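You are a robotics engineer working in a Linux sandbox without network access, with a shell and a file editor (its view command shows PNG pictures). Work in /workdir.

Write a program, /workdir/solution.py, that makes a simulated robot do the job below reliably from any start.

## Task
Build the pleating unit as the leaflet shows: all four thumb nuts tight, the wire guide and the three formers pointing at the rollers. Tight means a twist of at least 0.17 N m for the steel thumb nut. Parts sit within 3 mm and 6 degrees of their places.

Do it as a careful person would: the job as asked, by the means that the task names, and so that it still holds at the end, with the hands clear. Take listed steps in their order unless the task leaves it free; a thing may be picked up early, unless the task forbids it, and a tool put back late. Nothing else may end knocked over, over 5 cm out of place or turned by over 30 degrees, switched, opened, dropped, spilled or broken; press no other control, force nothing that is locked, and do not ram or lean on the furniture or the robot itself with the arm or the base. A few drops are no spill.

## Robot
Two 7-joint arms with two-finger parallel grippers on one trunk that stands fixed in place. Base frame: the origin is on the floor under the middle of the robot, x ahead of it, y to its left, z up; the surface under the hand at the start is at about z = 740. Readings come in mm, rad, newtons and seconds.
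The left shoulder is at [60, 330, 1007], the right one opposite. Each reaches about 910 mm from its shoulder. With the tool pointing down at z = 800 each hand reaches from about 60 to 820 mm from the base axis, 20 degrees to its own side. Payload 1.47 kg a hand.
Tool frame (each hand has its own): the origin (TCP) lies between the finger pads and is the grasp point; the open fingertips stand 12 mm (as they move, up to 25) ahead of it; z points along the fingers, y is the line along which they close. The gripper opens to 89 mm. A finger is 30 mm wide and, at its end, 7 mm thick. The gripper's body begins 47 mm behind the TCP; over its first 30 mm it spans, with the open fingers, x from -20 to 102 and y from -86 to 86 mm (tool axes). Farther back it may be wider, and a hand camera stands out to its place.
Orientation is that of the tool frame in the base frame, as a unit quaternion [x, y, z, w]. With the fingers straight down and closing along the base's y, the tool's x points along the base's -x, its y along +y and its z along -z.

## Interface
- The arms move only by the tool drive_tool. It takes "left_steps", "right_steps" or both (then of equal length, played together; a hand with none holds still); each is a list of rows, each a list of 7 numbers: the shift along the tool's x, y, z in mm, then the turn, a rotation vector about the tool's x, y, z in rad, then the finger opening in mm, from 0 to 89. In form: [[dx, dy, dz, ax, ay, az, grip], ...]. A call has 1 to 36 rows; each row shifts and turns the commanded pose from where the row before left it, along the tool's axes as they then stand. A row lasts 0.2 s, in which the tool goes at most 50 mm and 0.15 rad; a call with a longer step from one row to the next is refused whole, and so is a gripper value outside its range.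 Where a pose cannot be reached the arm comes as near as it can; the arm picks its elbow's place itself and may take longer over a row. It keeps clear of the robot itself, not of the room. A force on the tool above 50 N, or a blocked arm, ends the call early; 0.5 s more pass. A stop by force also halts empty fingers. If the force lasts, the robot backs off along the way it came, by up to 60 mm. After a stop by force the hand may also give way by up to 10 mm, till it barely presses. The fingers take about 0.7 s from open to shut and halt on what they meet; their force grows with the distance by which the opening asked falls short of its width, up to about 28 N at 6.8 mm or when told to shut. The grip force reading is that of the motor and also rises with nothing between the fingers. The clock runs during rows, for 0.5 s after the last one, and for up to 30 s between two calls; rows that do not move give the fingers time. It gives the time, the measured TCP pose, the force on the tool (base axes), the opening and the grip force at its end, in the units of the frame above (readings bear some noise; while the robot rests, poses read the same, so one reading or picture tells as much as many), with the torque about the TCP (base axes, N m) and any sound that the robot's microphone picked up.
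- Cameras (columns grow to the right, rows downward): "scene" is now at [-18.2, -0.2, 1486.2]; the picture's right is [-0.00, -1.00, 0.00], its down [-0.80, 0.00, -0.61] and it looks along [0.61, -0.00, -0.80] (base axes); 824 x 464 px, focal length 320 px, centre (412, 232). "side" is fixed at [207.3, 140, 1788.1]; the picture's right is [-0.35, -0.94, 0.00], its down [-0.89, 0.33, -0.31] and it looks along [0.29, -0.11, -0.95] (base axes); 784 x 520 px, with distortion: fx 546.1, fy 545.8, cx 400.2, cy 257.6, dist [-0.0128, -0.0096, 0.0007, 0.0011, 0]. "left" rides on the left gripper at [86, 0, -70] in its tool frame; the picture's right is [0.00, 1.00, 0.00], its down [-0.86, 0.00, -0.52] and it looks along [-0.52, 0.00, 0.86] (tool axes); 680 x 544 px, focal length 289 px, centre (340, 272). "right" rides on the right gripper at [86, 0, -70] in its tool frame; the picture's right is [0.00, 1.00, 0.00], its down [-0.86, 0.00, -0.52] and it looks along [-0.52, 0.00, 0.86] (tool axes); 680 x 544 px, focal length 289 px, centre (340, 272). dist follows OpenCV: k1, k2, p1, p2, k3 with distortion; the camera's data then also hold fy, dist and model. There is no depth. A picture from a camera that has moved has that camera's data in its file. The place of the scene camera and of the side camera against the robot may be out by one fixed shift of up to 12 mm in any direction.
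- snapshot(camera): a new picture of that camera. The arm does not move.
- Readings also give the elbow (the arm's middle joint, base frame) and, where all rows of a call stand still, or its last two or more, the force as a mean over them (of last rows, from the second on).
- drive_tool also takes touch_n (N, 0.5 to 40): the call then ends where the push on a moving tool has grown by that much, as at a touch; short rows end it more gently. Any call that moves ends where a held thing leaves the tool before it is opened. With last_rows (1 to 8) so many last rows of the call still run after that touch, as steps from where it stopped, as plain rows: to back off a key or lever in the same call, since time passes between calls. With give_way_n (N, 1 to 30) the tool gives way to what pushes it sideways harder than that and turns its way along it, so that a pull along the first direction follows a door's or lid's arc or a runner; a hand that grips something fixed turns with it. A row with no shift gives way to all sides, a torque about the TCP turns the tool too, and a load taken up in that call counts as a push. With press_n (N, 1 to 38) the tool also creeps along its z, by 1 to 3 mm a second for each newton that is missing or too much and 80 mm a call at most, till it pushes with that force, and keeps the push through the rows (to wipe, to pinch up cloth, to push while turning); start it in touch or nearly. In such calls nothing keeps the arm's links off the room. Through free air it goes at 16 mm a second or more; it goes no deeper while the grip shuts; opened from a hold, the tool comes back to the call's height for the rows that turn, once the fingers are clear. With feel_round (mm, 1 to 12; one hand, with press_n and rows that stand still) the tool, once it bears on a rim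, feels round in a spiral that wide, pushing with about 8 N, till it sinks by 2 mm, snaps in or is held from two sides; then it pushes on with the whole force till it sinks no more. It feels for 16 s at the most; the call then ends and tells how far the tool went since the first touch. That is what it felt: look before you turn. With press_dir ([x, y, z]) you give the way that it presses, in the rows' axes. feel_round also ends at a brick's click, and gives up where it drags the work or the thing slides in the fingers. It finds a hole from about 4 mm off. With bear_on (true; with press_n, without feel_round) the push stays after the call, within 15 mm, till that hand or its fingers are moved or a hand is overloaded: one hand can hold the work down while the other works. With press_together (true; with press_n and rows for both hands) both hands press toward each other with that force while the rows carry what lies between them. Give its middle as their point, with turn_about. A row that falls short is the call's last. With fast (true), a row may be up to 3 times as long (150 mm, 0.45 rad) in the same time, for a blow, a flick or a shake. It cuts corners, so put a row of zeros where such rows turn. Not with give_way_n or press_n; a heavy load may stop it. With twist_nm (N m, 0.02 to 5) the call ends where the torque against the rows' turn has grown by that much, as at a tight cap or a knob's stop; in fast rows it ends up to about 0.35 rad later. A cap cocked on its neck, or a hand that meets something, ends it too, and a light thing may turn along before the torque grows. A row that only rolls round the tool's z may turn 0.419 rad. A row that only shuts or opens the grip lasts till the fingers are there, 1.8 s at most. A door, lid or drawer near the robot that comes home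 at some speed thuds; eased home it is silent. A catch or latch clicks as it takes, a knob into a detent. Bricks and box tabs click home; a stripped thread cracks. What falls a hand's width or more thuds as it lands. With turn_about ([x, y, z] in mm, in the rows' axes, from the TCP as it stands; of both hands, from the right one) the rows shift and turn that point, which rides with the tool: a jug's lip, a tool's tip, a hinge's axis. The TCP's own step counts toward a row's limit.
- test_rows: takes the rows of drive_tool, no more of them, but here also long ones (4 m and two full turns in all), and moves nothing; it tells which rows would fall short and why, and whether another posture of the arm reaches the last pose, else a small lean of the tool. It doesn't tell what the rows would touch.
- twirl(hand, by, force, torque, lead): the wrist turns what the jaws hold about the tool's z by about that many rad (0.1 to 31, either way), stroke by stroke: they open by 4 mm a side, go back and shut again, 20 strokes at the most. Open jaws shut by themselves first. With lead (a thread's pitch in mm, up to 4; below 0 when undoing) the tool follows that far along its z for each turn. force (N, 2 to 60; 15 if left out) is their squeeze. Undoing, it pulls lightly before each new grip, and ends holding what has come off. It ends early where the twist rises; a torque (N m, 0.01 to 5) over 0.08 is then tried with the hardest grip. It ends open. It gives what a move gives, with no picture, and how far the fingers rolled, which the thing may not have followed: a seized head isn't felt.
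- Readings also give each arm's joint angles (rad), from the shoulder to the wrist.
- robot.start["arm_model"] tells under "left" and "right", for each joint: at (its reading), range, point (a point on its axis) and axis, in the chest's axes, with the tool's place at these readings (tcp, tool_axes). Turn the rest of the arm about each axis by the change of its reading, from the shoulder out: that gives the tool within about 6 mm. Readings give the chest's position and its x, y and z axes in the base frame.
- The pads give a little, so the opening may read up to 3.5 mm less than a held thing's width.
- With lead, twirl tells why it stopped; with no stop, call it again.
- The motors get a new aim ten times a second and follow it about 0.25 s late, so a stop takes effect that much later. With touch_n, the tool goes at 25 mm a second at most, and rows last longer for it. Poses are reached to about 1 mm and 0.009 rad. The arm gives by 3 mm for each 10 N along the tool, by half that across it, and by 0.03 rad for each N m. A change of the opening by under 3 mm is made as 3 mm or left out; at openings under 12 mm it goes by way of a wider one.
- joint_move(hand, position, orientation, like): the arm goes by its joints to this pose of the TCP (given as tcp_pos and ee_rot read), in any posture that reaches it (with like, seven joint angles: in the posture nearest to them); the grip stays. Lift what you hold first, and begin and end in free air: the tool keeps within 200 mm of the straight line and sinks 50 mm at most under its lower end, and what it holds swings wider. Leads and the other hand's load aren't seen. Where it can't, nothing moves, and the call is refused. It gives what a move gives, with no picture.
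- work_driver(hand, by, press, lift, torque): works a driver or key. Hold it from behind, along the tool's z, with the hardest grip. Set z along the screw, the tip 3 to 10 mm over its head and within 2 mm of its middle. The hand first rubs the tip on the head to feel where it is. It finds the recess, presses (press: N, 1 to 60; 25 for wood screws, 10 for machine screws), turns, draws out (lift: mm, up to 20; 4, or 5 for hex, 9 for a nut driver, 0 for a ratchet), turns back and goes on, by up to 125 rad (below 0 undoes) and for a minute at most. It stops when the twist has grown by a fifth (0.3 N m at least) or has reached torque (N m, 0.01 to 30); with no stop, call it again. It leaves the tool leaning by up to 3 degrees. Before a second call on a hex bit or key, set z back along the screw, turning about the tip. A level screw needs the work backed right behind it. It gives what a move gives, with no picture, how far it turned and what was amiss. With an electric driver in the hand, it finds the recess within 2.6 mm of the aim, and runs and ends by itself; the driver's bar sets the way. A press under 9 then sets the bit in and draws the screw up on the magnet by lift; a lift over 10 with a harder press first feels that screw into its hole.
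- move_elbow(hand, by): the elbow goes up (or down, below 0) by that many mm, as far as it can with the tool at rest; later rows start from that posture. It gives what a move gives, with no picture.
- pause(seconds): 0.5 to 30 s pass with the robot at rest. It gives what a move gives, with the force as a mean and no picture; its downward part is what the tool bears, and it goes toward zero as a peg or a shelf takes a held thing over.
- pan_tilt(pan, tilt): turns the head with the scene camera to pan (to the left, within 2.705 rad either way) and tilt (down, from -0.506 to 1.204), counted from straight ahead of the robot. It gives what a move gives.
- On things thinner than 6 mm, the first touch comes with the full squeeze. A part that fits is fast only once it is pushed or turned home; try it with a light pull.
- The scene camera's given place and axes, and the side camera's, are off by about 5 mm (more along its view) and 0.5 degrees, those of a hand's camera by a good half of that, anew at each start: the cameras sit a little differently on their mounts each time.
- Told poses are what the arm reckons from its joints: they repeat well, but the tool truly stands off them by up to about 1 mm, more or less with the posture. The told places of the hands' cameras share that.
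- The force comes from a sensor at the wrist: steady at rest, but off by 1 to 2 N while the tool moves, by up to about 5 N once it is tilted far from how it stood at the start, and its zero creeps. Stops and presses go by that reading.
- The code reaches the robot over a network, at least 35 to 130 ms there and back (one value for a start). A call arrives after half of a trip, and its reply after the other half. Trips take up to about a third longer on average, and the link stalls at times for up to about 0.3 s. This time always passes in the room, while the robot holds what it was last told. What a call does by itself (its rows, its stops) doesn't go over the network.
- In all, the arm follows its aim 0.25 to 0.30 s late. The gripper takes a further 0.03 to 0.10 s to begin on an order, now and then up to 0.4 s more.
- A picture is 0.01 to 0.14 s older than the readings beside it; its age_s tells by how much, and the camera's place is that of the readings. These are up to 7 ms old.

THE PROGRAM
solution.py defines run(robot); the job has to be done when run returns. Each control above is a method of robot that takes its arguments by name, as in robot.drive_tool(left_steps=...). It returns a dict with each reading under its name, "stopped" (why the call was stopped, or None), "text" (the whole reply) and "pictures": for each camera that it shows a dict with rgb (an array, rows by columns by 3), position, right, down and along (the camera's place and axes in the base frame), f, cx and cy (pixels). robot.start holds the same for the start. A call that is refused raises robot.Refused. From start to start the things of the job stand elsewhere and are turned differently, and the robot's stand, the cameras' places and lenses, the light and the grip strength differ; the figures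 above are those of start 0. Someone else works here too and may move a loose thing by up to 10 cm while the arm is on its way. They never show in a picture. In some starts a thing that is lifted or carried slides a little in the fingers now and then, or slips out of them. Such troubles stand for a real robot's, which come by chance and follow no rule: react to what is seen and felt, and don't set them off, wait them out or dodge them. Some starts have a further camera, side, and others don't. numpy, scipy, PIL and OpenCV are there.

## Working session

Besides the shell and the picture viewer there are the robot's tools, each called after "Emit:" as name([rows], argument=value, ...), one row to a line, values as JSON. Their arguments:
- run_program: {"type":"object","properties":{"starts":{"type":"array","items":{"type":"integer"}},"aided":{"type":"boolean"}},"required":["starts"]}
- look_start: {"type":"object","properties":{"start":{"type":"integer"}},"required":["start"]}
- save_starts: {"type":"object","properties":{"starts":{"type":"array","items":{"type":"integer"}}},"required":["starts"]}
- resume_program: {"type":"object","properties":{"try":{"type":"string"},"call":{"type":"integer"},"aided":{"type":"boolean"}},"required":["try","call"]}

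Start 0 reads:
time: 0.0
left_tcp_pos: [448.4, 116.2, 1032.1]
left_ee_rot: [0.0, 1.0, 0.0, 0.0]
left_wrist_force: [0.0, 0.0, 0.0]
left_torque: [0.0, 0.0, 0.0]
left_opening: 88.8
left_gripper_force: 0.0
left_joint angles: [0.717, -0.122, -0.202, 1.986, -0.026, 1.276, -2.616]
left_elbow: [77.8, 327.9, 1304.0]
right_tcp_pos: [419.5, -195.8, 1069.0]
right_ee_rot: [0.0, 1.0, -0.001, 0.0]
right_wrist_force: [0.0, 0.0, 0.0]
right_torque: [0.0, 0.0, 0.0]
right_opening: 88.8
right_gripper_force: 0.1
right_joint angles: [1.417, -0.529, -0.817, 2.059, -0.38, 1.471, -2.429]
right_elbow: [79.9, -450.9, 1277.9]
chest position: [0.1, -0.0, 1006.9]
chest axes: [[1.0, 0.0004, 0.0], [-0.0004, 1.0, 0.0], [0.0, 0.0, 1.0]]
head pan, tilt: [-0.003, 0.92]
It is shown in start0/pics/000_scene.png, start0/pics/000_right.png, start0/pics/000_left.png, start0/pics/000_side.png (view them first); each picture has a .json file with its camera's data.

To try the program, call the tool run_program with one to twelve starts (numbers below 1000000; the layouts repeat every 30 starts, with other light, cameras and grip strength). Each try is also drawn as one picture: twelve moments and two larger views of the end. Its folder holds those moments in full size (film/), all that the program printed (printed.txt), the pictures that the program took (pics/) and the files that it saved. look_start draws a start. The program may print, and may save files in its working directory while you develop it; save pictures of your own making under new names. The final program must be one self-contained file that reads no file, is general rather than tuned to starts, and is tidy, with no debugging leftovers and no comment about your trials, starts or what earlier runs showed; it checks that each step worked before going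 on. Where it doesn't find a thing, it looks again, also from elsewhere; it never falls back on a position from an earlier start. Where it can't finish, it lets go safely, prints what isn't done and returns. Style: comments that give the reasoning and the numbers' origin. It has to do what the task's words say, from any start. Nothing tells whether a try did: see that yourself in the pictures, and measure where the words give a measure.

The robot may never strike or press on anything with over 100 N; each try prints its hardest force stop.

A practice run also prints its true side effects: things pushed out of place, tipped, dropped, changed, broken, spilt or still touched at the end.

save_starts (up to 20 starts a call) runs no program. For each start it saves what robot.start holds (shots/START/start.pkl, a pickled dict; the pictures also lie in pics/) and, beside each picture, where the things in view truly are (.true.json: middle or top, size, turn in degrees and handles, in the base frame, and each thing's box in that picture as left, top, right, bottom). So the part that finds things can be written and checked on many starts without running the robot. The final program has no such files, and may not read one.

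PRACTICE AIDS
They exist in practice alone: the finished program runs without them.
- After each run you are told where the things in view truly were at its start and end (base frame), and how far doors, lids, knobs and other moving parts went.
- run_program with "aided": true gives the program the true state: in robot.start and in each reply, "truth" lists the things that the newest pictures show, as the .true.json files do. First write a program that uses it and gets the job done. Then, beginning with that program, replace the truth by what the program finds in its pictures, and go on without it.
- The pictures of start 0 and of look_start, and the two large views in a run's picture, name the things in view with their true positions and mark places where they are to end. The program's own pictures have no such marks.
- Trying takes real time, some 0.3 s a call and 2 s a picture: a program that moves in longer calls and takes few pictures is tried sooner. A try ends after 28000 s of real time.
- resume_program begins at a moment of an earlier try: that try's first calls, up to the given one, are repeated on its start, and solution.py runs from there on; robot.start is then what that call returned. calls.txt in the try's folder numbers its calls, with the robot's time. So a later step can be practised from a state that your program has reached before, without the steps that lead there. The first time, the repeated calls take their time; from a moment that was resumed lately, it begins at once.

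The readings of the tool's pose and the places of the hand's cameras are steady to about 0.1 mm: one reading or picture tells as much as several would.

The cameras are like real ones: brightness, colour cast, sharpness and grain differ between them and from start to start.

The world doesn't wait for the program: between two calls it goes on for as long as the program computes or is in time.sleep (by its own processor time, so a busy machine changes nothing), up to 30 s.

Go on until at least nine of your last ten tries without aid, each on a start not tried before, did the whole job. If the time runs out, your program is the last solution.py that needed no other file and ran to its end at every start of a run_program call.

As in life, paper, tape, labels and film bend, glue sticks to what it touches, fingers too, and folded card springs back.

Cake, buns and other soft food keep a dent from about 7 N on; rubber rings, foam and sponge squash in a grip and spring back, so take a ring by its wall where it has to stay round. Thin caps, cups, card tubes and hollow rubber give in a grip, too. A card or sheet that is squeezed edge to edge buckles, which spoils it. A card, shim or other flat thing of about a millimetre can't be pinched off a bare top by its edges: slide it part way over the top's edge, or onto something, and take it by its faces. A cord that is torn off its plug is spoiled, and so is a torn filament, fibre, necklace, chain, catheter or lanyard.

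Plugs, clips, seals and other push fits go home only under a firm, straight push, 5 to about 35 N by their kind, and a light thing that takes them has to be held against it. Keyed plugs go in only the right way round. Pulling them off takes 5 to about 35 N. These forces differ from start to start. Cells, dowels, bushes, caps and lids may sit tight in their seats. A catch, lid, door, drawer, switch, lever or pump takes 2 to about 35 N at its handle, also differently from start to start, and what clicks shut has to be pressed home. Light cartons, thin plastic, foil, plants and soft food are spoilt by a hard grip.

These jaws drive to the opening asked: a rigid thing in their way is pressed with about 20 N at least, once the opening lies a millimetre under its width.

```bash
cd /workdir; ls -laR . | head -60; cat start0/pics/*.json; nproc; free -g; python3 -c "import cv2, scipy, numpy; print(cv2.__version__, scipy.__version__, numpy.__version__)"
```

```text
.:
total 16
drwxr-xr-x  4 agent agent 4096 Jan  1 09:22 .
drwxr-xr-x 22 root  root  4096 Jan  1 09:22 ..
drwxr-xr-x  2 agent agent 4096 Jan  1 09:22 pics
drwxr-xr-x  3 agent agent 4096 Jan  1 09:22 start0

./pics:
total 8
drwxr-xr-x 2 agent agent 4096 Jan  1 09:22 .
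drwxr-xr-x 4 agent agent 4096 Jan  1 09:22 ..

./start0:
total 12
drwxr-xr-x 3 agent agent 4096 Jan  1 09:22 .
drwxr-xr-x 4 agent agent 4096 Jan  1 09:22 ..
drwxr-xr-x 2 agent agent 4096 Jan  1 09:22 pics

./start0/pics:
total 2144
drwxr-xr-x 2 agent agent   4096 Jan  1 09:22 .
drwxr-xr-x 3 agent agent   4096 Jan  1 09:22 ..
-rw-r--r-- 1 agent agent    195 Jan  1  1970 000_left.json
-rw-r--r-- 1 agent agent 492216 Jan  1  1970 000_left.png
-rw-r--r-- 1 agent agent    192 Jan  1  1970 000_right.json
-rw-r--r-- 1 agent agent 471547 Jan  1  1970 000_right.png
-rw-r--r-- 1 agent agent    191 Jan  1  1970 000_scene.json
-rw-r--r-- 1 agent agent 555583 Jan  1  1970 000_scene.png
-rw-r--r-- 1 agent agent    276 Jan  1  1970 000_side.json
-rw-r--r-- 1 agent agent 640799 Jan  1  1970 000_side.png
{"position": [362.4, 117.2, 1102.8], "right": [-0.0005, 1.0, -0.0004], "down": [0.8553, 0.0006, 0.5181], "along": [0.5181, -0.0001, -0.8553], "f": 288.6, "cx": 340.0, "cy": 272.0, "age_s": 0.029}{"position": [334.4, -195.8, 1137.9], "right": [-0.0, 1.0, -0.0007], "down": [0.8553, 0.0003, 0.5182], "along": [0.5182, -0.0006, -0.8553], "f": 288.6, "cx": 340.0, "cy": 272.0, "age_s": 0.05}{"position": [-18.2, -0.2, 1486.2], "right": [-0.0026, -1.0, 0.0], "down": [-0.796, 0.0021, -0.6053], "along": [0.6053, -0.0016, -0.796], "f": 319.8, "cx": 412.0, "cy": 232.0, "age_s": 0.037}{"position": [207.3, 140.0, 1788.1], "right": [-0.3509, -0.9364, 0.0], "down": [-0.8909, 0.3339, -0.3079], "along": [0.2884, -0.1081, -0.9514], "f": 546.1, "cx": 400.2, "cy": 257.6, "fy": 545.8, "dist": [-0.0128, -0.0096, 0.0007, 0.0011, 0], "model": "radial", "age_s": 0.105}2
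               total        used        free      shared  buff/cache   available
Mem:               3           0           3           0           0           3
Swap:              0           0           0
4.12.0 1.16.1 2.3.5
```

View /workdir/start0/pics/000_scene.png

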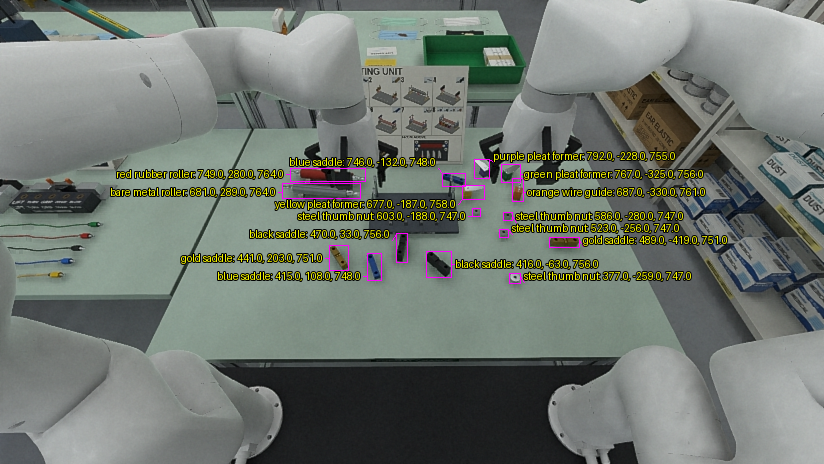

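View /workdir/start0/pics/000_right.png

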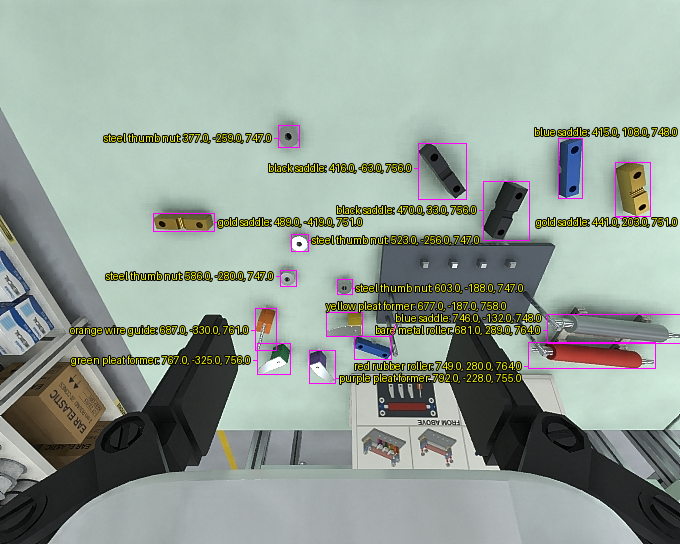

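View /workdir/start0/pics/000_left.png

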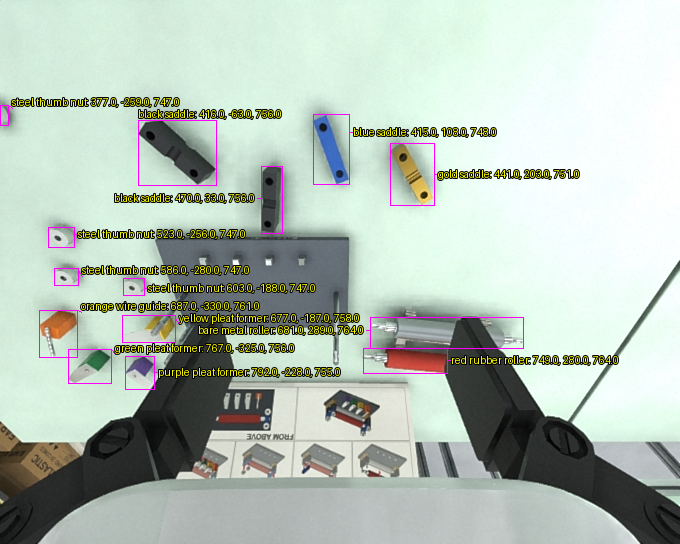

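View /workdir/start0/pics/000_side.png

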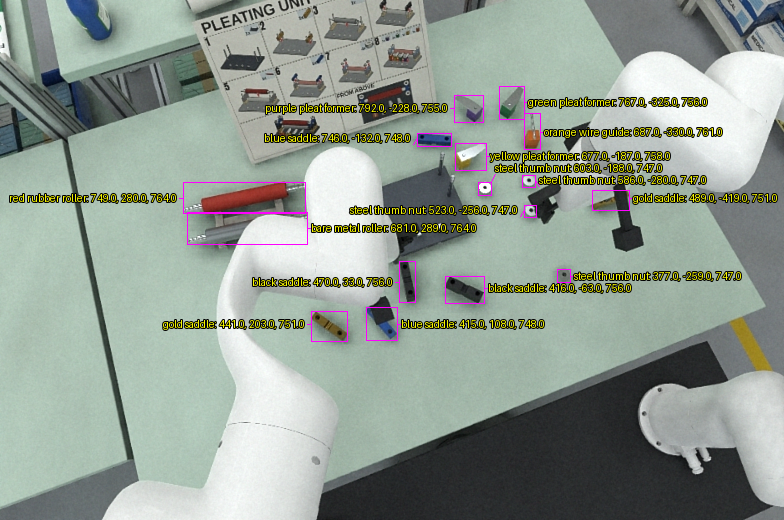

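Emit:
save_starts(starts=[0,1,2,3,4,5,6,7,8,9,10,11,12,13,14,15,16,17,18,19])

```text
shots/0: start.pkl, pics/000_scene.true.json, pics/000_right.true.json, pics/000_left.true.json, pics/000_side.true.json
shots/1: start.pkl, pics/000_scene.true.json, pics/000_right.true.json, pics/000_left.true.json, pics/000_side.true.json
shots/2: start.pkl, pics/000_scene.true.json, pics/000_right.true.json, pics/000_left.true.json, pics/000_side.true.json
shots/3: start.pkl, pics/000_scene.true.json, pics/000_right.true.json, pics/000_left.true.json, pics/000_side.true.json
shots/4: start.pkl, pics/000_scene.true.json, pics/000_right.true.json, pics/000_left.true.json, pics/000_side.true.json
shots/5: start.pkl, pics/000_scene.true.json, pics/000_right.true.json, pics/000_left.true.json, pics/000_side.true.json
shots/6: start.pkl, pics/000_scene.true.json, pics/000_right.true.json, pics/000_left.true.json, pics/000_side.true.json
shots/7: start.pkl, pics/000_scene.true.json, pics/000_right.true.json, pics/000_left.true.json, pics/000_side.true.json
shots/8: start.pkl, pics/000_scene.true.json, pics/000_right.true.json, pics/000_left.true.json, pics/000_side.true.json
shots/9: start.pkl, pics/000_scene.true.json, pics/000_right.true.json, pics/000_left.true.json, pics/000_side.true.json
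shots/10: start.pkl, pics/000_scene.true.json, pics/000_right.true.json, pics/000_left.true.json, pics/000_side.true.json
shots/11: start.pkl, pics/000_scene.true.json, pics/000_right.true.json, pics/000_left.true.json, pics/000_side.true.json
shots/12: start.pkl, pics/000_scene.true.json, pics/000_right.true.json, pics/000_left.true.json, pics/000_side.true.json
shots/13: start.pkl, pics/000_scene.true.json, pics/000_right.true.json, pics/000_left.true.json, pics/000_side.true.json
shots/14: start.pkl, pics/000_scene.true.json, pics/000_right.true.json, pics/000_left.true.json, pics/000_side.true.json
shots/15: start.pkl, pics/000_scene.true.json, pics/000_right.true.json, pics/000_left.true.json, pics/000_side.true.json
shots/16: start.pkl, pics/000_scene.true.json, pics/000_right.true.json, pics/000_left.true.json, pics/000_side.true.json
shots/17: start.pkl, pics/000_scene.true.json, pics/000_right.true.json, pics/000_left.true.json, pics/000_side.true.json
shots/18: start.pkl, pics/000_scene.true.json, pics/000_right.true.json, pics/000_left.true.json, pics/000_side.true.json
shots/19: start.pkl, pics/000_scene.true.json, pics/000_right.true.json, pics/000_left.true.json, pics/000_side.true.json
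```

```bash
cd /workdir; ls -R shots/0; cat shots/0/pics/*scene*.true.json; python3 -c "
import pickle
d=pickle.load(open('shots/0/start.pkl','rb'))
for k,v in d.items():
    if k!='pictures': print(k, v)
print({k:{a:(b if a!='rgb' else b.shape) for a,b in v.items()} for k,v in d['pictures'].items()})
"
```

```text
shots/0:
pics
start.pkl

shots/0/pics:
000_left.json
000_left.png
000_left.true.json
000_right.json
000_right.png
000_right.true.json
000_scene.json
000_scene.png
000_scene.true.json
000_side.json
000_side.png
000_side.true.json
{"time_s": 0.0, "things": [{"name": "gold saddle", "centre": [441.0, 203.0, 751.0], "size": [16.0, 72.0, 22.0], "yaw": -55.0, "tilt": 0, "foot_top_z": [740.0, 762.0], "box": [329, 245, 348, 270]}, {"name": "gold saddle", "centre": [489.0, -419.0, 751.0], "size": [16.0, 72.0, 22.0], "yaw": 178.0, "tilt": 0, "foot_top_z": [740.0, 762.0], "box": [549, 237, 579, 247]}, {"name": "bare metal roller", "centre": [681.0, 289.0, 764.0], "size": [248.0, 32.0, 32.0], "yaw": -98.0, "tilt": 0, "foot_top_z": [748.0, 780.0], "box": [282, 183, 360, 198]}, {"name": "black saddle", "centre": [470.0, 33.0, 756.0], "size": [16.0, 72.0, 32.0], "yaw": -99.0, "tilt": 0, "foot_top_z": [740.0, 772.0], "box": [396, 233, 407, 262]}, {"name": "black saddle", "centre": [416.0, -63.0, 756.0], "size": [16.0, 72.0, 32.0], "yaw": -47.0, "tilt": 0, "foot_top_z": [740.0, 772.0], "box": [426, 251, 451, 277]}, {"name": "red rubber roller", "centre": [749.0, 280.0, 764.0], "size": [248.0, 32.0, 32.0], "yaw": -98.0, "tilt": 0, "foot_top_z": [748.0, 780.0], "box": [290, 168, 365, 181]}, {"name": "blue saddle", "centre": [415.0, 108.0, 748.0], "size": [16.0, 72.0, 16.0], "yaw": 110.0, "tilt": 0, "foot_top_z": [740.0, 756.0], "box": [367, 253, 381, 280]}, {"name": "blue saddle",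 "centre": [746.0, -132.0, 748.0], "size": [16.0, 72.0, 16.0], "yaw": 155.0, "tilt": 0, "foot_top_z": [740.0, 756.0], "box": [442, 173, 465, 186]}, {"name": "orange wire guide", "centre": [687.0, -330.0, 761.0], "size": [24.0, 62.0, 42.0], "yaw": -108.0, "tilt": 0, "foot_top_z": [740.0, 781.0], "box": [512, 178, 523, 201]}, {"name": "yellow pleat former", "centre": [677.0, -187.0, 758.0], "size": [24.0, 62.0, 36.0], "yaw": -178.0, "tilt": 0, "foot_top_z": [740.0, 775.0], "box": [462, 185, 484, 199]}, {"name": "green pleat former", "centre": [767.0, -325.0, 756.0], "size": [24.0, 62.0, 32.0], "yaw": -150.0, "tilt": 0, "foot_top_z": [740.0, 772.0], "box": [501, 164, 520, 182]}, {"name": "purple pleat former", "centre": [792.0, -228.0, 755.0], "size": [24.0, 62.0, 30.0], "yaw": -62.0, "tilt": 0, "foot_top_z": [740.0, 769.0], "box": [474, 159, 489, 178]}, {"name": "steel thumb nut", "centre": [603.0, -188.0, 747.0], "size": [24.0, 24.0, 14.0], "yaw": 50.0, "tilt": 0, "foot_top_z": [740.0, 754.0], "box": [472, 208, 480, 216]}, {"name": "steel thumb nut", "centre": [523.0, -256.0, 747.0], "size": [24.0, 24.0, 14.0], "yaw": 32.0, "tilt": 0, "foot_top_z": [740.0, 754.0], "box": [499, 229, 508, 237]}, {"name": "steel thumb nut", "centre": [377.0, -259.0, 747.0], "size": [24.0, 24.0, 14.0], "yaw": 115.0, "tilt": 0, "foot_top_z": [740.0, 754.0], "box": [509, 273, 520, 283]}, {"name": "steel thumb nut", "centre": [586.0, -280.0, 747.0], "size": [24.0, 24.0, 14.0], "yaw": -116.0, "tilt": 0, "foot_top_z": [740.0, 754.0], "box": [503, 212, 512, 220]}]}stopped None
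text time: 0.0
left_tcp_pos: [448.4, 116.2, 1032.1]
left_ee_rot: [0.0, 1.0, 0.0, 0.0]
left_wrist_force: [0.0, 0.0, 0.0]
left_torque: [0.0, 0.0, 0.0]
left_opening: 88.8
left_gripper_force: 0.0
left_joint angles: [0.717, -0.122, -0.202, 1.986, -0.026, 1.276, -2.616]
left_elbow: [77.8, 327.9, 1304.0]
right_tcp_pos: [419.5, -195.8, 1069.0]
right_ee_rot: [0.0, 1.0, -0.001, 0.0]
right_wrist_force: [0.0, 0.0, 0.0]
right_torque: [0.0, 0.0, 0.0]
right_opening: 88.8
right_gripper_force: 0.1
right_joint angles: [1.417, -0.529, -0.817, 2.059, -0.38, 1.471, -2.429]
right_elbow: [79.9, -450.9, 1277.9]
chest position: [0.1, -0.0, 1006.9]
chest axes: [[1.0, 0.0004, 0.0], [-0.0004, 1.0, 0.0], [0.0, 0.0, 1.0]]
head pan, tilt: [-0.003, 0.92]
time 0.0
left_tcp_pos [448.4, 116.2, 1032.1]
left_ee_rot [0.0, 1.0, 0.0, 0.0]
left_wrist_force [0.0, 0.0, 0.0]
left_torque [0.0, 0.0, 0.0]
left_opening 88.8
left_gripper_force 0.0
left_joint angles [0.717, -0.122, -0.202, 1.986, -0.026, 1.276, -2.616]
left_elbow [77.8, 327.9, 1304.0]
right_tcp_pos [419.5, -195.8, 1069.0]
right_ee_rot [0.0, 1.0, -0.001, 0.0]
right_wrist_force [0.0, 0.0, 0.0]
right_torque [0.0, 0.0, 0.0]
right_opening 88.8
right_gripper_force 0.1
right_joint angles [1.417, -0.529, -0.817, 2.059, -0.38, 1.471, -2.429]
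right_elbow [79.9, -450.9, 1277.9]
chest position [0.1, -0.0, 1006.9]
chest axes [[1.0, 0.0004, 0.0], [-0.0004, 1.0, 0.0], [0.0, 0.0, 1.0]]
head pan, tilt [-0.003, 0.92]
arm_model {'left': {'at': [0.71785, -0.12287, -0.20228, 1.98584, -0.02566, 1.27531, -2.61695], 'range': [[-3.05433, 3.05433], [-2.02458, 2.05949], [-3.05433, 3.05433], [-0.05236, 3.15905], [-3.05433, 3.05433], [-1.65806, 3.10669], [-3.05433, 3.05433]], 'point': [[60.0, 330.0, 0.0], [60.0, 330.0, 0.0], [32.9, 353.6, 290.8], [78.3, 328.0, 297.1], [382.5, 154.4, 271.8], [382.5, 154.4, 271.8], [448.4, 116.3, 174.9]], 'axis': [[0.0, 0.0, -1.0], [0.6577, 0.7533, 0.0], [0.0924, -0.0806, -0.9925], [0.4941, 0.8691, -0.0246], [-0.8283, 0.4791, 0.2903], [0.5007, 0.8656, -0.0002], [-0.0007, 0.0006, 1.0]], 'slides': [False, False, False, False, False, False, False], 'tcp': [448.5, 116.2, 25.1], 'tool_axes': [[-1.0, -0.0004, -0.0007], [-0.0004, 1.0, -0.0006], [0.0007, -0.0006, -1.0]]}, 'right': {'at': [1.41633, -0.52901, -0.81647, 2.05862, -0.37978, 1.47149, -2.42863], 'range': [[-3.05433, 3.05433], [-2.02458, 2.05949], [-3.05433, 3.05433], [-0.05236, 3.15905], [-3.05433, 3.05433], [-1.65806, 3.10669], [-3.05433, 3.05433]], 'point': [[60.0, -330.0, 0.0], [60.0, -330.0, 0.0], [37.3, -476.1, 252.9], [79.8, -451.3, 271.1], [361.8, -245.5, 308.7], [361.8, -245.5, 308.7], [419.4, -195.9, 211.7]], 'axis': [[0.0, 0.0, 1.0], [-0.9881, 0.1538, 0.0], [-0.0776, -0.4987, 0.8633], [-0.5798, 0.727, 0.3678], [0.7528, 0.6507, -0.0994], [-0.654, 0.7565, -0.0011], [0.0005, -0.001, -1.0]], 'slides': [False, False, False, False, False, False, False], 'tcp': [419.4, -196.0, 61.9], 'tool_axes': [[-1.0, 0.0, -0.0005], [0.0, 1.0, -0.001], [0.0005, -0.001, -1.0]]}}
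{'scene': {'position': array([-1.8200e+01, -2.0000e-01,  1.4862e+03]), 'right': array([-0.0026, -1.    ,  0.    ]), 'down': array([-0.796 ,  0.0021, -0.6053]), 'along': array([ 0.6053, -0.0016, -0.796 ]), 'f': 319.8, 'cx': 412.0, 'cy': 232.0, 'age_s': 0.037, 'rgb': (464, 824, 3)}, 'right': {'position': array([ 334.4, -195.8, 1137.9]), 'right': array([-0.e+00,  1.e+00, -7.e-04]), 'down': array([8.553e-01, 3.000e-04, 5.182e-01]), 'along': array([ 5.182e-01, -6.000e-04, -8.553e-01]), 'f': 288.6, 'cx': 340.0, 'cy': 272.0, 'age_s': 0.05, 'rgb': (544, 680, 3)}, 'left': {'position': array([ 362.4,  117.2, 1102.8]), 'right': array([-5.e-04,  1.e+00, -4.e-04]), 'down': array([8.553e-01, 6.000e-04, 5.181e-01]), 'along': array([ 5.181e-01, -1.000e-04, -8.553e-01]), 'f': 288.6, 'cx': 340.0, 'cy': 272.0, 'age_s': 0.029, 'rgb': (544, 680, 3)}, 'side': {'position': array([ 207.3,  140. , 1788.1]), 'right': array([-0.3509, -0.9364,  0.    ]), 'down': array([-0.8909,  0.3339, -0.3079]), 'along': array([ 0.2884, -0.1081, -0.9514]), 'f': 546.1, 'cx': 400.2, 'cy': 257.6, 'fy': 545.8, 'dist': array([-0.0128, -0.0096,  0.0007,  0.0011,  0.    ]), 'model': 'radial', 'age_s': 0.105, 'rgb': (520, 784, 3)}}
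```

Emit:
save_starts(starts=[20,21,22,23,24,25,26,27,28,29])

```text
shots/20: start.pkl, pics/000_scene.true.json, pics/000_right.true.json, pics/000_left.true.json, pics/000_side.true.json
shots/21: start.pkl, pics/000_scene.true.json, pics/000_right.true.json, pics/000_left.true.json, pics/000_side.true.json
shots/22: start.pkl, pics/000_scene.true.json, pics/000_right.true.json, pics/000_left.true.json, pics/000_side.true.json
shots/23: start.pkl, pics/000_scene.true.json, pics/000_right.true.json, pics/000_left.true.json, pics/000_side.true.json
shots/24: start.pkl, pics/000_scene.true.json, pics/000_right.true.json, pics/000_left.true.json, pics/000_side.true.json
shots/25: start.pkl, pics/000_scene.true.json, pics/000_right.true.json, pics/000_left.true.json, pics/000_side.true.json
shots/26: start.pkl, pics/000_scene.true.json, pics/000_right.true.json, pics/000_left.true.json, pics/000_side.true.json
shots/27: start.pkl, pics/000_scene.true.json, pics/000_right.true.json, pics/000_left.true.json, pics/000_side.true.json
shots/28: start.pkl, pics/000_scene.true.json, pics/000_right.true.json, pics/000_left.true.json, pics/000_side.true.json
shots/29: start.pkl, pics/000_scene.true.json, pics/000_right.true.json, pics/000_left.true.json, pics/000_side.true.json
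```

```bash
cd /workdir; mkdir -p tmp; cat > tmp/mont.py <<'E'
import cv2, numpy as np, sys
for g in range(0,30,10):
    ims=[]
    for s in range(g,g+10):
        im=cv2.imread(f'shots/{s}/pics/000_scene.png')
        h,w=im.shape[:2]
        im=cv2.resize(im,(824,464))[40:380,112:712].copy()
        cv2.putText(im,str(s)+f' {w}x{h}',(5,20),0,0.7,(0,0,255),2)
        ims.append(im)
    ims+= [np.zeros_like(ims[0])]*2
    cv2.imwrite(f'tmp/m{g}.png',np.vstack([np.hstack(ims[i:i+3]) for i in range(0,12,3)]))
E
sleep 5; python3 tmp/mont.py
```

```text
(no output)
```

View /workdir/tmp/m0.png

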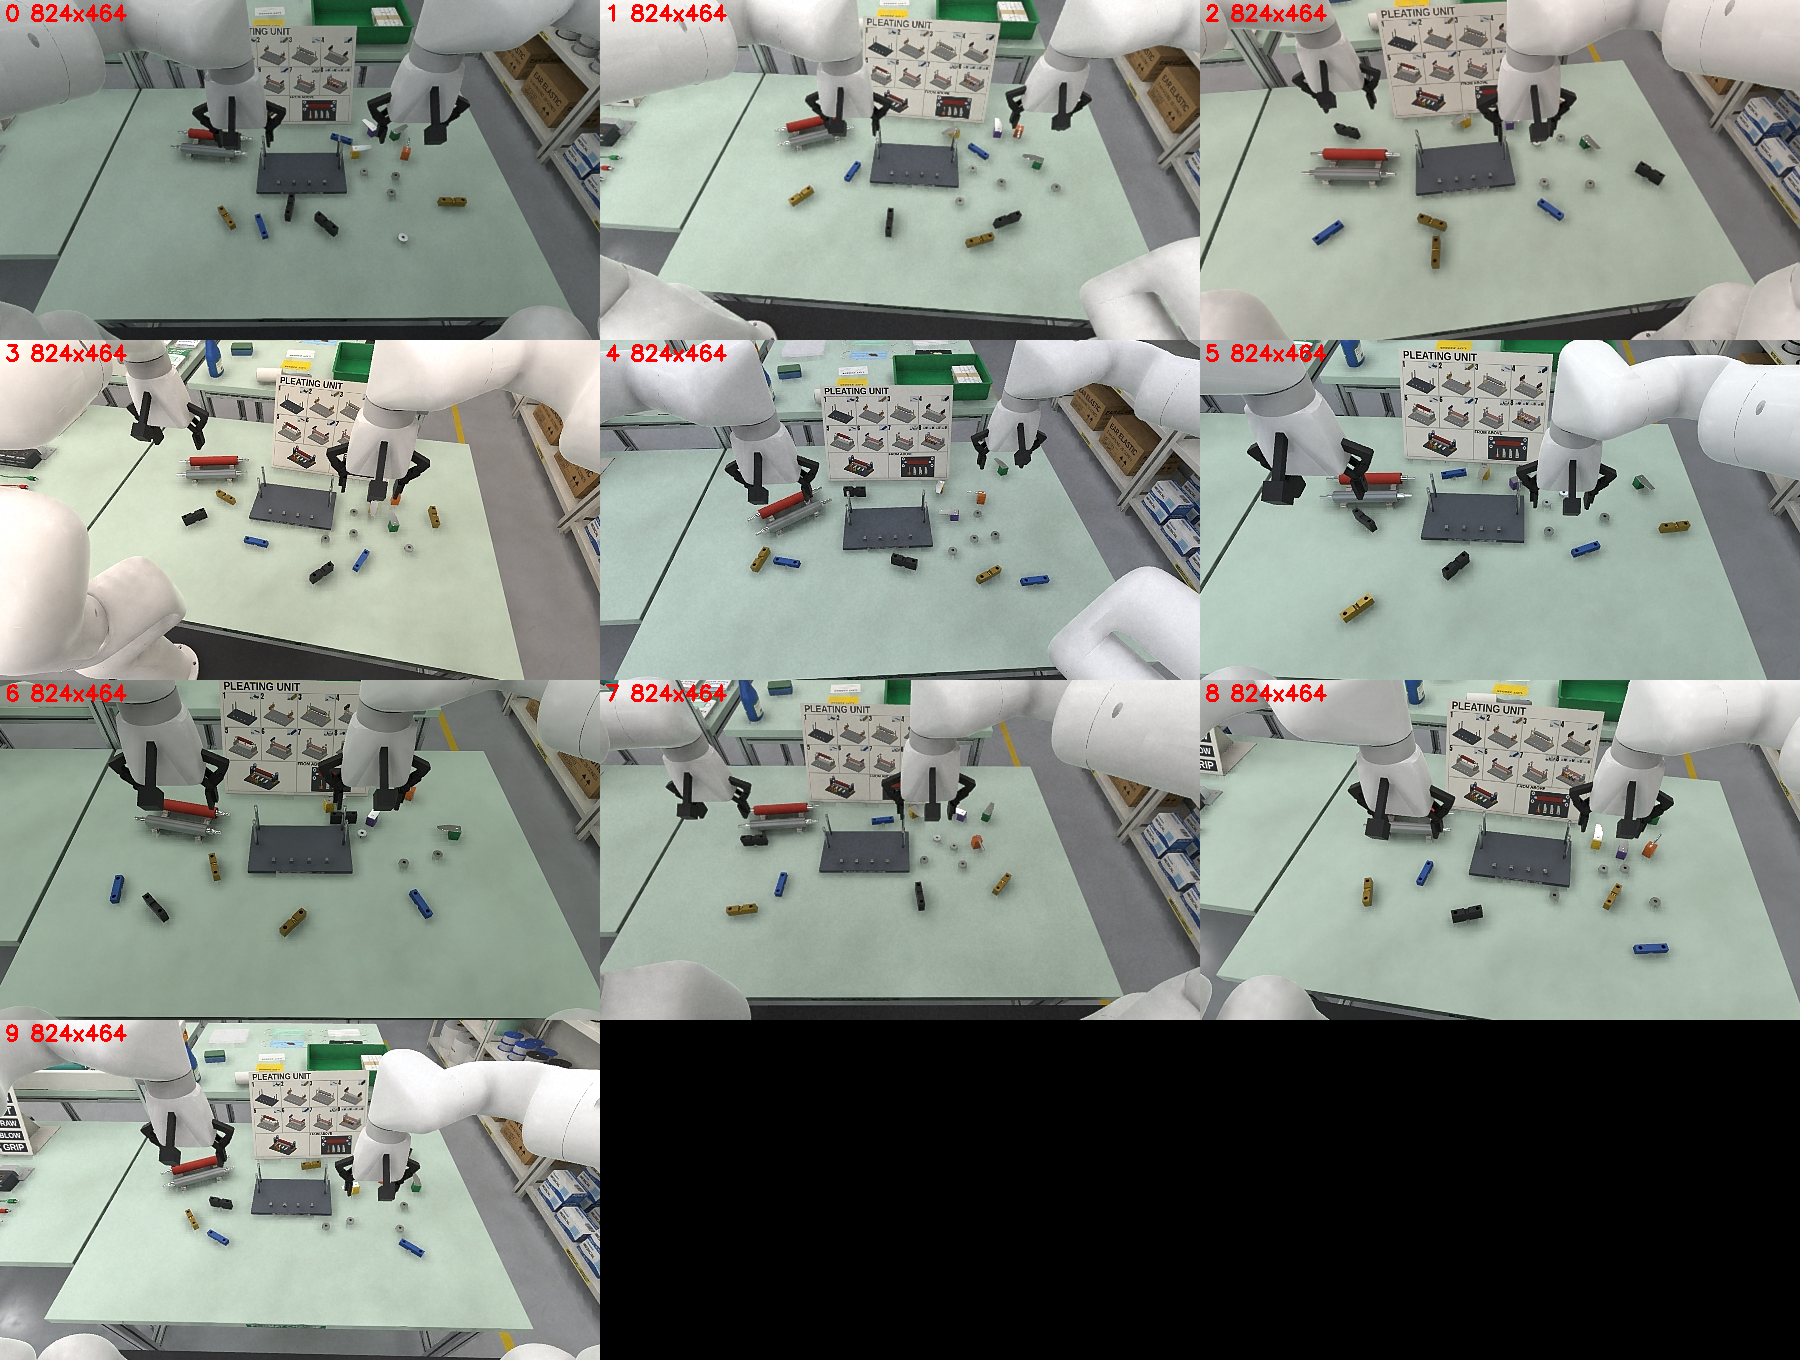

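```bash
cd /workdir; cat > tmp/summ.py <<'E'
import pickle, json, glob, numpy as np
for s in range(30):
    d=pickle.load(open(f'shots/{s}/start.pkl','rb'))
    th={}
    for f in glob.glob(f'shots/{s}/pics/*.true.json'):
        for t in json.load(open(f))['things']:
            th[(t['name'],tuple(t['centre']))]=t
    P=np.array([t['centre'] for t in th.values()])
    print(s,len(th),d['left_tcp_pos'],d['right_tcp_pos'],d['chest position'],d['head pan, tilt'],list(d['pictures']), d['pictures']['left']['f'], d['pictures']['left']['rgb'].shape, d['pictures']['scene']['f'])
    print('    ',P.min(0),P.max(0), min(t['foot_top_z'][0] for t in th.values()), [ (t['name'][:4],t['centre'],t['yaw']) for t in th.values() if 'roller' in t['name']])
    print('    ', sorted(set((t['name'],tuple(t['size'])) for t in th.values())) if s<4 else '')
E
python3 tmp/summ.py
```

```text
0 16 [448.4, 116.2, 1032.1] [419.5, -195.8, 1069.0] [0.1, -0.0, 1006.9] [-0.003, 0.92] ['scene', 'right', 'left', 'side'] 288.6 (544, 680, 3) 319.8
     [ 377. -419.  747.] [792. 289. 764.] 740.0 [('bare', [681.0, 289.0, 764.0], -98.0), ('red ', [749.0, 280.0, 764.0], -98.0)]
     [('bare metal roller', (248.0, 32.0, 32.0)), ('black saddle', (16.0, 72.0, 32.0)), ('blue saddle', (16.0, 72.0, 16.0)), ('gold saddle', (16.0, 72.0, 22.0)), ('green pleat former', (24.0, 62.0, 32.0)), ('orange wire guide', (24.0, 62.0, 42.0)), ('purple pleat former', (24.0, 62.0, 30.0)), ('red rubber roller', (248.0, 32.0, 32.0)), ('steel thumb nut', (24.0, 24.0, 14.0)), ('yellow pleat former', (24.0, 62.0, 36.0))]
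1 16 [473.9, 139.1, 1010.4] [529.1, -263.9, 1000.9] [0.1, -0.0, 1006.9] [0.072, 0.951] ['scene', 'right', 'left', 'side'] 288.6 (544, 680, 3) 314.0
     [ 357. -409.  747.] [773. 347. 764.] 740.0 [('bare', [685.0, 320.0, 764.0], -66.0), ('red ', [747.0, 347.0, 764.0], -66.0)]
     [('bare metal roller', (248.0, 32.0, 32.0)), ('black saddle', (16.0, 72.0, 32.0)), ('blue saddle', (16.0, 72.0, 16.0)), ('gold saddle', (16.0, 72.0, 22.0)), ('green pleat former', (24.0, 62.0, 32.0)), ('orange wire guide', (24.0, 62.0, 42.0)), ('purple pleat former', (24.0, 62.0, 30.0)), ('red rubber roller', (248.0, 32.0, 32.0)), ('steel thumb nut', (24.0, 24.0, 14.0)), ('yellow pleat former', (24.0, 62.0, 36.0))]
2 16 [618.2, 229.8, 979.9] [446.0, -123.7, 1019.0] [0.0, -0.0, 1006.8] [-0.134, 0.942] ['scene', 'right', 'left', 'side'] 288.6 (544, 680, 3) 347.8
     [ 354. -489.  747.] [810. 336. 764.] 740.0 [('bare', [606.0, 302.0, 764.0], -99.0), ('red ', [673.0, 291.0, 764.0], -99.0)]
     [('bare metal roller', (248.0, 32.0, 32.0)), ('black saddle', (16.0, 72.0, 32.0)), ('blue saddle', (16.0, 72.0, 16.0)), ('gold saddle', (16.0, 72.0, 22.0)), ('green pleat former', (24.0, 62.0, 32.0)), ('orange wire guide', (24.0, 62.0, 42.0)), ('purple pleat former', (24.0, 62.0, 30.0)), ('red rubber roller', (248.0, 32.0, 32.0)), ('steel thumb nut', (24.0, 24.0, 14.0)), ('yellow pleat former', (24.0, 62.0, 36.0))]
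3 16 [466.9, 374.3, 1072.8] [388.5, -43.4, 1078.2] [0.0, 0.2, 1007.0] [0.182, 0.937] ['scene', 'right', 'left', 'side'] 288.6 (544, 680, 3) 298.2
     [ 369. -291.  747.] [746. 471. 764.] 740.0 [('bare', [680.0, 457.0, 764.0], -78.0), ('red ', [746.0, 471.0, 764.0], -78.0)]
     [('bare metal roller', (248.0, 32.0, 32.0)), ('black saddle', (16.0, 72.0, 32.0)), ('blue saddle', (16.0, 72.0, 16.0)), ('gold saddle', (16.0, 72.0, 22.0)), ('green pleat former', (24.0, 62.0, 32.0)), ('orange wire guide', (24.0, 62.0, 42.0)), ('purple pleat former', (24.0, 62.0, 30.0)), ('red rubber roller', (248.0, 32.0, 32.0)), ('steel thumb nut', (24.0, 24.0, 14.0)), ('yellow pleat former', (24.0, 62.0, 36.0))]
4 16 [458.5, 208.2, 1033.5] [589.1, -284.0, 995.2] [0.0, -0.1, 1007.0] [-0.045, 0.885] ['scene', 'right', 'left', 'side'] 288.6 (544, 680, 3) 317.2
     [ 398. -408.  747.] [862. 356. 764.] 740.0 [('bare', [646.0, 281.0, 764.0], -57.0), ('red ', [703.0, 318.0, 764.0], -57.0)]
     
5 16 [364.8, 284.4, 1089.9] [454.9, -87.0, 982.9] [-0.0, -0.2, 1007.0] [0.045, 0.915] ['scene', 'right', 'left', 'side'] 288.6 (544, 680, 3) 368.0
     [ 328. -415.  747.] [903. 401. 764.] 740.0 [('bare', [648.0, 397.0, 764.0], -86.0), ('red ', [716.0, 401.0, 764.0], -86.0)]
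     
6 16 [421.3, 190.5, 1080.3] [448.6, -112.9, 1056.1] [0.0, 0.2, 1006.9] [-0.005, 0.923] ['scene', 'right', 'left', 'side'] 288.6 (544, 680, 3) 371.9
     [ 384. -392.  747.] [824. 437. 764.] 740.0 [('bare', [667.0, 327.0, 764.0], -103.0), ('red ', [734.0, 313.0, 764.0], -103.0)]
     
7 16 [518.5, 395.8, 987.3] [460.4, -52.2, 1042.0] [-0.1, -0.1, 1006.9] [-0.009, 0.932] ['scene', 'right', 'left', 'side'] 288.6 (544, 680, 3) 314.7
     [ 399. -297.  747.] [769. 443. 764.] 740.0 [('bare', [701.0, 380.0, 764.0], -84.0), ('red ', [769.0, 387.0, 764.0], -84.0)]
     
8 16 [396.4, 239.0, 1039.2] [477.6, -113.4, 1014.1] [0.1, 0.0, 1006.8] [0.14, 0.915] ['scene', 'right', 'left', 'side'] 288.6 (544, 680, 3) 354.0
     [ 382. -299.  747.] [807. 414. 764.] 740.0 [('bare', [647.0, 380.0, 764.0], -85.0), ('red ', [715.0, 386.0, 764.0], -85.0)]
     
9 16 [442.6, 227.3, 1086.6] [441.5, -138.8, 1007.6] [0.1, 0.1, 1006.9] [0.017, 0.881] ['scene', 'right', 'left', 'side'] 288.6 (544, 680, 3) 291.8
     [ 455. -375.  747.] [857. 405. 764.] 740.0 [('bare', [724.0, 377.0, 764.0], -66.0), ('red ', [786.0, 405.0, 764.0], -66.0)]
     
10 16 [478.7, 237.2, 1013.8] [374.6, -113.6, 1088.1] [-0.0, -0.1, 1007.0] [0.122, 0.929] ['scene', 'right', 'left', 'side'] 288.6 (544, 680, 3) 289.8
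     [ 365. -322.  747.] [780. 439. 764.] 740.0 [('bare', [481.0, 392.0, 756.0], -52.0), ('red ', [687.0, 439.0, 764.0], -83.0)]
     
11 16 [359.1, 291.0, 1089.0] [450.7, -105.3, 1004.9] [0.1, -0.0, 1006.9] [0.117, 0.883] ['scene', 'right', 'left', 'side'] 288.6 (544, 680, 3) 379.9
     [ 443. -307.  747.] [876. 447. 764.] 740.0 [('bare', [649.0, 425.0, 764.0], -97.0), ('red ', [716.0, 417.0, 764.0], -97.0)]
     
12 16 [365.5, 139.1, 1079.1] [434.6, -160.0, 1074.4] [0.0, 0.0, 1007.0] [0.089, 0.873] ['scene', 'right', 'left', 'side'] 288.6 (544, 680, 3) 329.5
     [ 398. -377.  747.] [880. 382. 764.] 740.0 [('bare', [637.0, 377.0, 764.0], -86.0), ('red ', [705.0, 382.0, 764.0], -86.0)]
     
13 16 [436.7, 264.9, 1035.8] [388.6, -47.6, 1051.3] [-0.1, -0.1, 1007.0] [0.295, 0.974] ['scene', 'right', 'left', 'side'] 288.6 (544, 680, 3) 317.3
     [ 379. -277.  747.] [780. 492. 764.] 740.0 [('bare', [698.0, 481.0, 764.0], -93.0), ('red ', [766.0, 477.0, 764.0], -93.0)]
     
14 16 [459.8, 264.5, 1038.9] [433.5, -163.6, 1008.8] [0.2, 0.1, 1007.2] [-0.079, 0.906] ['scene', 'right', 'left', 'side'] 288.6 (544, 680, 3) 293.5
     [ 475. -460.  747.] [879. 320. 764.] 740.0 [('bare', [667.0, 287.0, 764.0], -84.0), ('red ', [735.0, 295.0, 764.0], -84.0)]
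     
15 16 [446.8, 225.6, 1073.0] [449.0, -110.4, 1001.1] [0.1, -0.0, 1006.8] [0.169, 0.897] ['scene', 'right', 'left', 'side'] 288.6 (544, 680, 3) 351.0
     [ 383. -359.  747.] [793. 451. 764.] 740.0 [('bare', [670.0, 443.0, 764.0], -85.0), ('red ', [738.0, 449.0, 764.0], -85.0)]
     
16 16 [426.2, 180.6, 1068.1] [380.7, -91.5, 1084.6] [0.2, 0.0, 1006.9] [0.112, 0.885] ['scene', 'right', 'left', 'side'] 288.6 (544, 680, 3) 371.6
     [ 411. -393.  747.] [819. 390. 764.] 740.0 [('bare', [674.0, 381.0, 764.0], -93.0), ('red ', [742.0, 378.0, 764.0], -93.0)]
     
17 16 [446.1, 327.1, 1031.5] [455.5, -80.2, 1035.6] [-0.1, 0.1, 1007.2] [0.185, 0.932] ['scene', 'right', 'left', 'side'] 288.6 (544, 680, 3) 301.6
     [ 332. -323.  747.] [801. 392. 764.] 740.0 [('bare', [678.0, 392.0, 764.0], -111.0), ('red ', [741.0, 368.0, 764.0], -111.0)]
     
18 16 [372.6, 120.5, 1067.8] [416.2, -202.2, 1089.6] [-0.0, 0.1, 1007.0] [0.042, 0.862] ['scene', 'right', 'left', 'side'] 288.6 (544, 680, 3) 280.7
     [ 391. -445.  747.] [891. 282. 764.] 740.0 [('bare', [623.0, 282.0, 764.0], -105.0), ('red ', [688.0, 264.0, 764.0], -105.0)]
     
19 16 [374.1, 272.1, 1089.1] [445.4, -125.7, 1011.5] [-0.0, -0.0, 1007.0] [0.218, 0.915] ['scene', 'right', 'left', 'side'] 288.6 (544, 680, 3) 320.3
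     [ 417. -266.  747.] [845. 477. 764.] 740.0 [('bare', [539.0, 477.0, 764.0], -101.0), ('red ', [605.0, 464.0, 764.0], -101.0)]
     
20 16 [474.3, 231.7, 993.8] [368.7, -131.1, 1084.7] [0.0, 0.0, 1007.1] [0.037, 0.909] ['scene', 'right', 'left', 'side'] 288.6 (544, 680, 3) 284.4
     [ 412. -411.  747.] [745. 356. 764.] 740.0 [('bare', [571.0, 337.0, 764.0], -91.0), ('red ', [639.0, 335.0, 764.0], -91.0)]
     
21 16 [433.1, 265.2, 1050.7] [483.3, -198.7, 982.5] [0.1, -0.1, 1007.1] [0.024, 0.874] ['scene', 'right', 'left', 'side'] 288.6 (544, 680, 3) 331.5
     [ 429. -368.  747.] [834. 402. 764.] 740.0 [('bare', [600.0, 402.0, 764.0], -101.0), ('red ', [667.0, 389.0, 764.0], -101.0)]
     
22 16 [430.0, 171.2, 1037.9] [432.4, -164.7, 1008.7] [0.1, -0.0, 1007.0] [-0.072, 0.932] ['scene', 'right', 'left', 'side'] 288.6 (544, 680, 3) 371.0
     [ 370. -465.  747.] [835. 411. 764.] 740.0 [('bare', [644.0, 341.0, 764.0], -84.0), ('red ', [711.0, 349.0, 764.0], -84.0)]
     
23 16 [366.4, 282.7, 1089.1] [455.5, -82.2, 1039.1] [-0.0, 0.0, 1007.1] [0.204, 0.89] ['scene', 'right', 'left', 'side'] 288.6 (544, 680, 3) 353.9
     [ 389. -296.  747.] [833. 576. 764.] 740.0 [('bare', [652.0, 484.0, 764.0], -95.0), ('red ', [719.0, 478.0, 764.0], -95.0)]
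     
24 16 [445.0, 125.9, 1051.0] [385.3, -256.4, 1053.6] [0.1, -0.2, 1007.2] [-0.052, 0.895] ['scene', 'right', 'left', 'side'] 288.6 (544, 680, 3) 276.6
     [ 386. -456.  747.] [746. 241. 764.] 740.0 [('bare', [673.0, 241.0, 764.0], -109.0), ('red ', [737.0, 218.0, 764.0], -109.0)]
     
25 16 [451.2, 103.3, 1050.3] [426.2, -321.4, 1048.7] [0.0, -0.1, 1006.8] [-0.084, 0.873] ['scene', 'right', 'left', 'side'] 288.6 (544, 680, 3) 357.5
     [ 460. -535.  747.] [818. 261. 764.] 740.0 [('bare', [716.0, 242.0, 764.0], -73.0), ('red ', [781.0, 261.0, 764.0], -73.0)]
     
26 16 [440.1, 144.7, 1009.9] [478.4, -293.5, 986.2] [-0.1, 0.1, 1007.0] [0.017, 0.878] ['scene', 'right', 'left', 'side'] 288.6 (544, 680, 3) 312.1
     [ 422. -410.  747.] [819. 284. 764.] 740.0 [('bare', [661.0, 284.0, 764.0], -94.0), ('red ', [728.0, 280.0, 764.0], -94.0)]
     
27 16 [444.1, 129.1, 991.1] [427.7, -177.3, 1037.2] [-0.0, 0.0, 1007.0] [0.0, 0.881] ['scene', 'right', 'left', 'side'] 288.6 (544, 680, 3) 305.5
     [ 409. -424.  747.] [846. 402. 764.] 740.0 [('bare', [676.0, 386.0, 764.0], -121.0), ('red ', [846.0, 402.0, 756.0], 88.0)]
     
28 16 [431.7, 167.7, 1065.3] [431.4, -168.0, 1055.7] [0.1, 0.0, 1006.9] [0.087, 0.873] ['scene', 'right', 'left', 'side'] 288.6 (544, 680, 3) 323.1
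     [ 487. -369.  747.] [782. 389. 764.] 740.0 [('bare', [682.0, 333.0, 764.0], -77.0), ('red ', [748.0, 348.0, 764.0], -77.0)]
     
29 16 [452.5, 98.6, 1034.6] [392.4, -245.8, 1090.3] [0.0, 0.2, 1006.9] [-0.054, 0.923] ['scene', 'right', 'left', 'side'] 288.6 (544, 680, 3) 372.7
     [ 381. -408.  747.] [772. 335. 764.] 740.0 [('bare', [539.0, 277.0, 764.0], -78.0), ('red ', [605.0, 292.0, 764.0], -78.0)]
     
```

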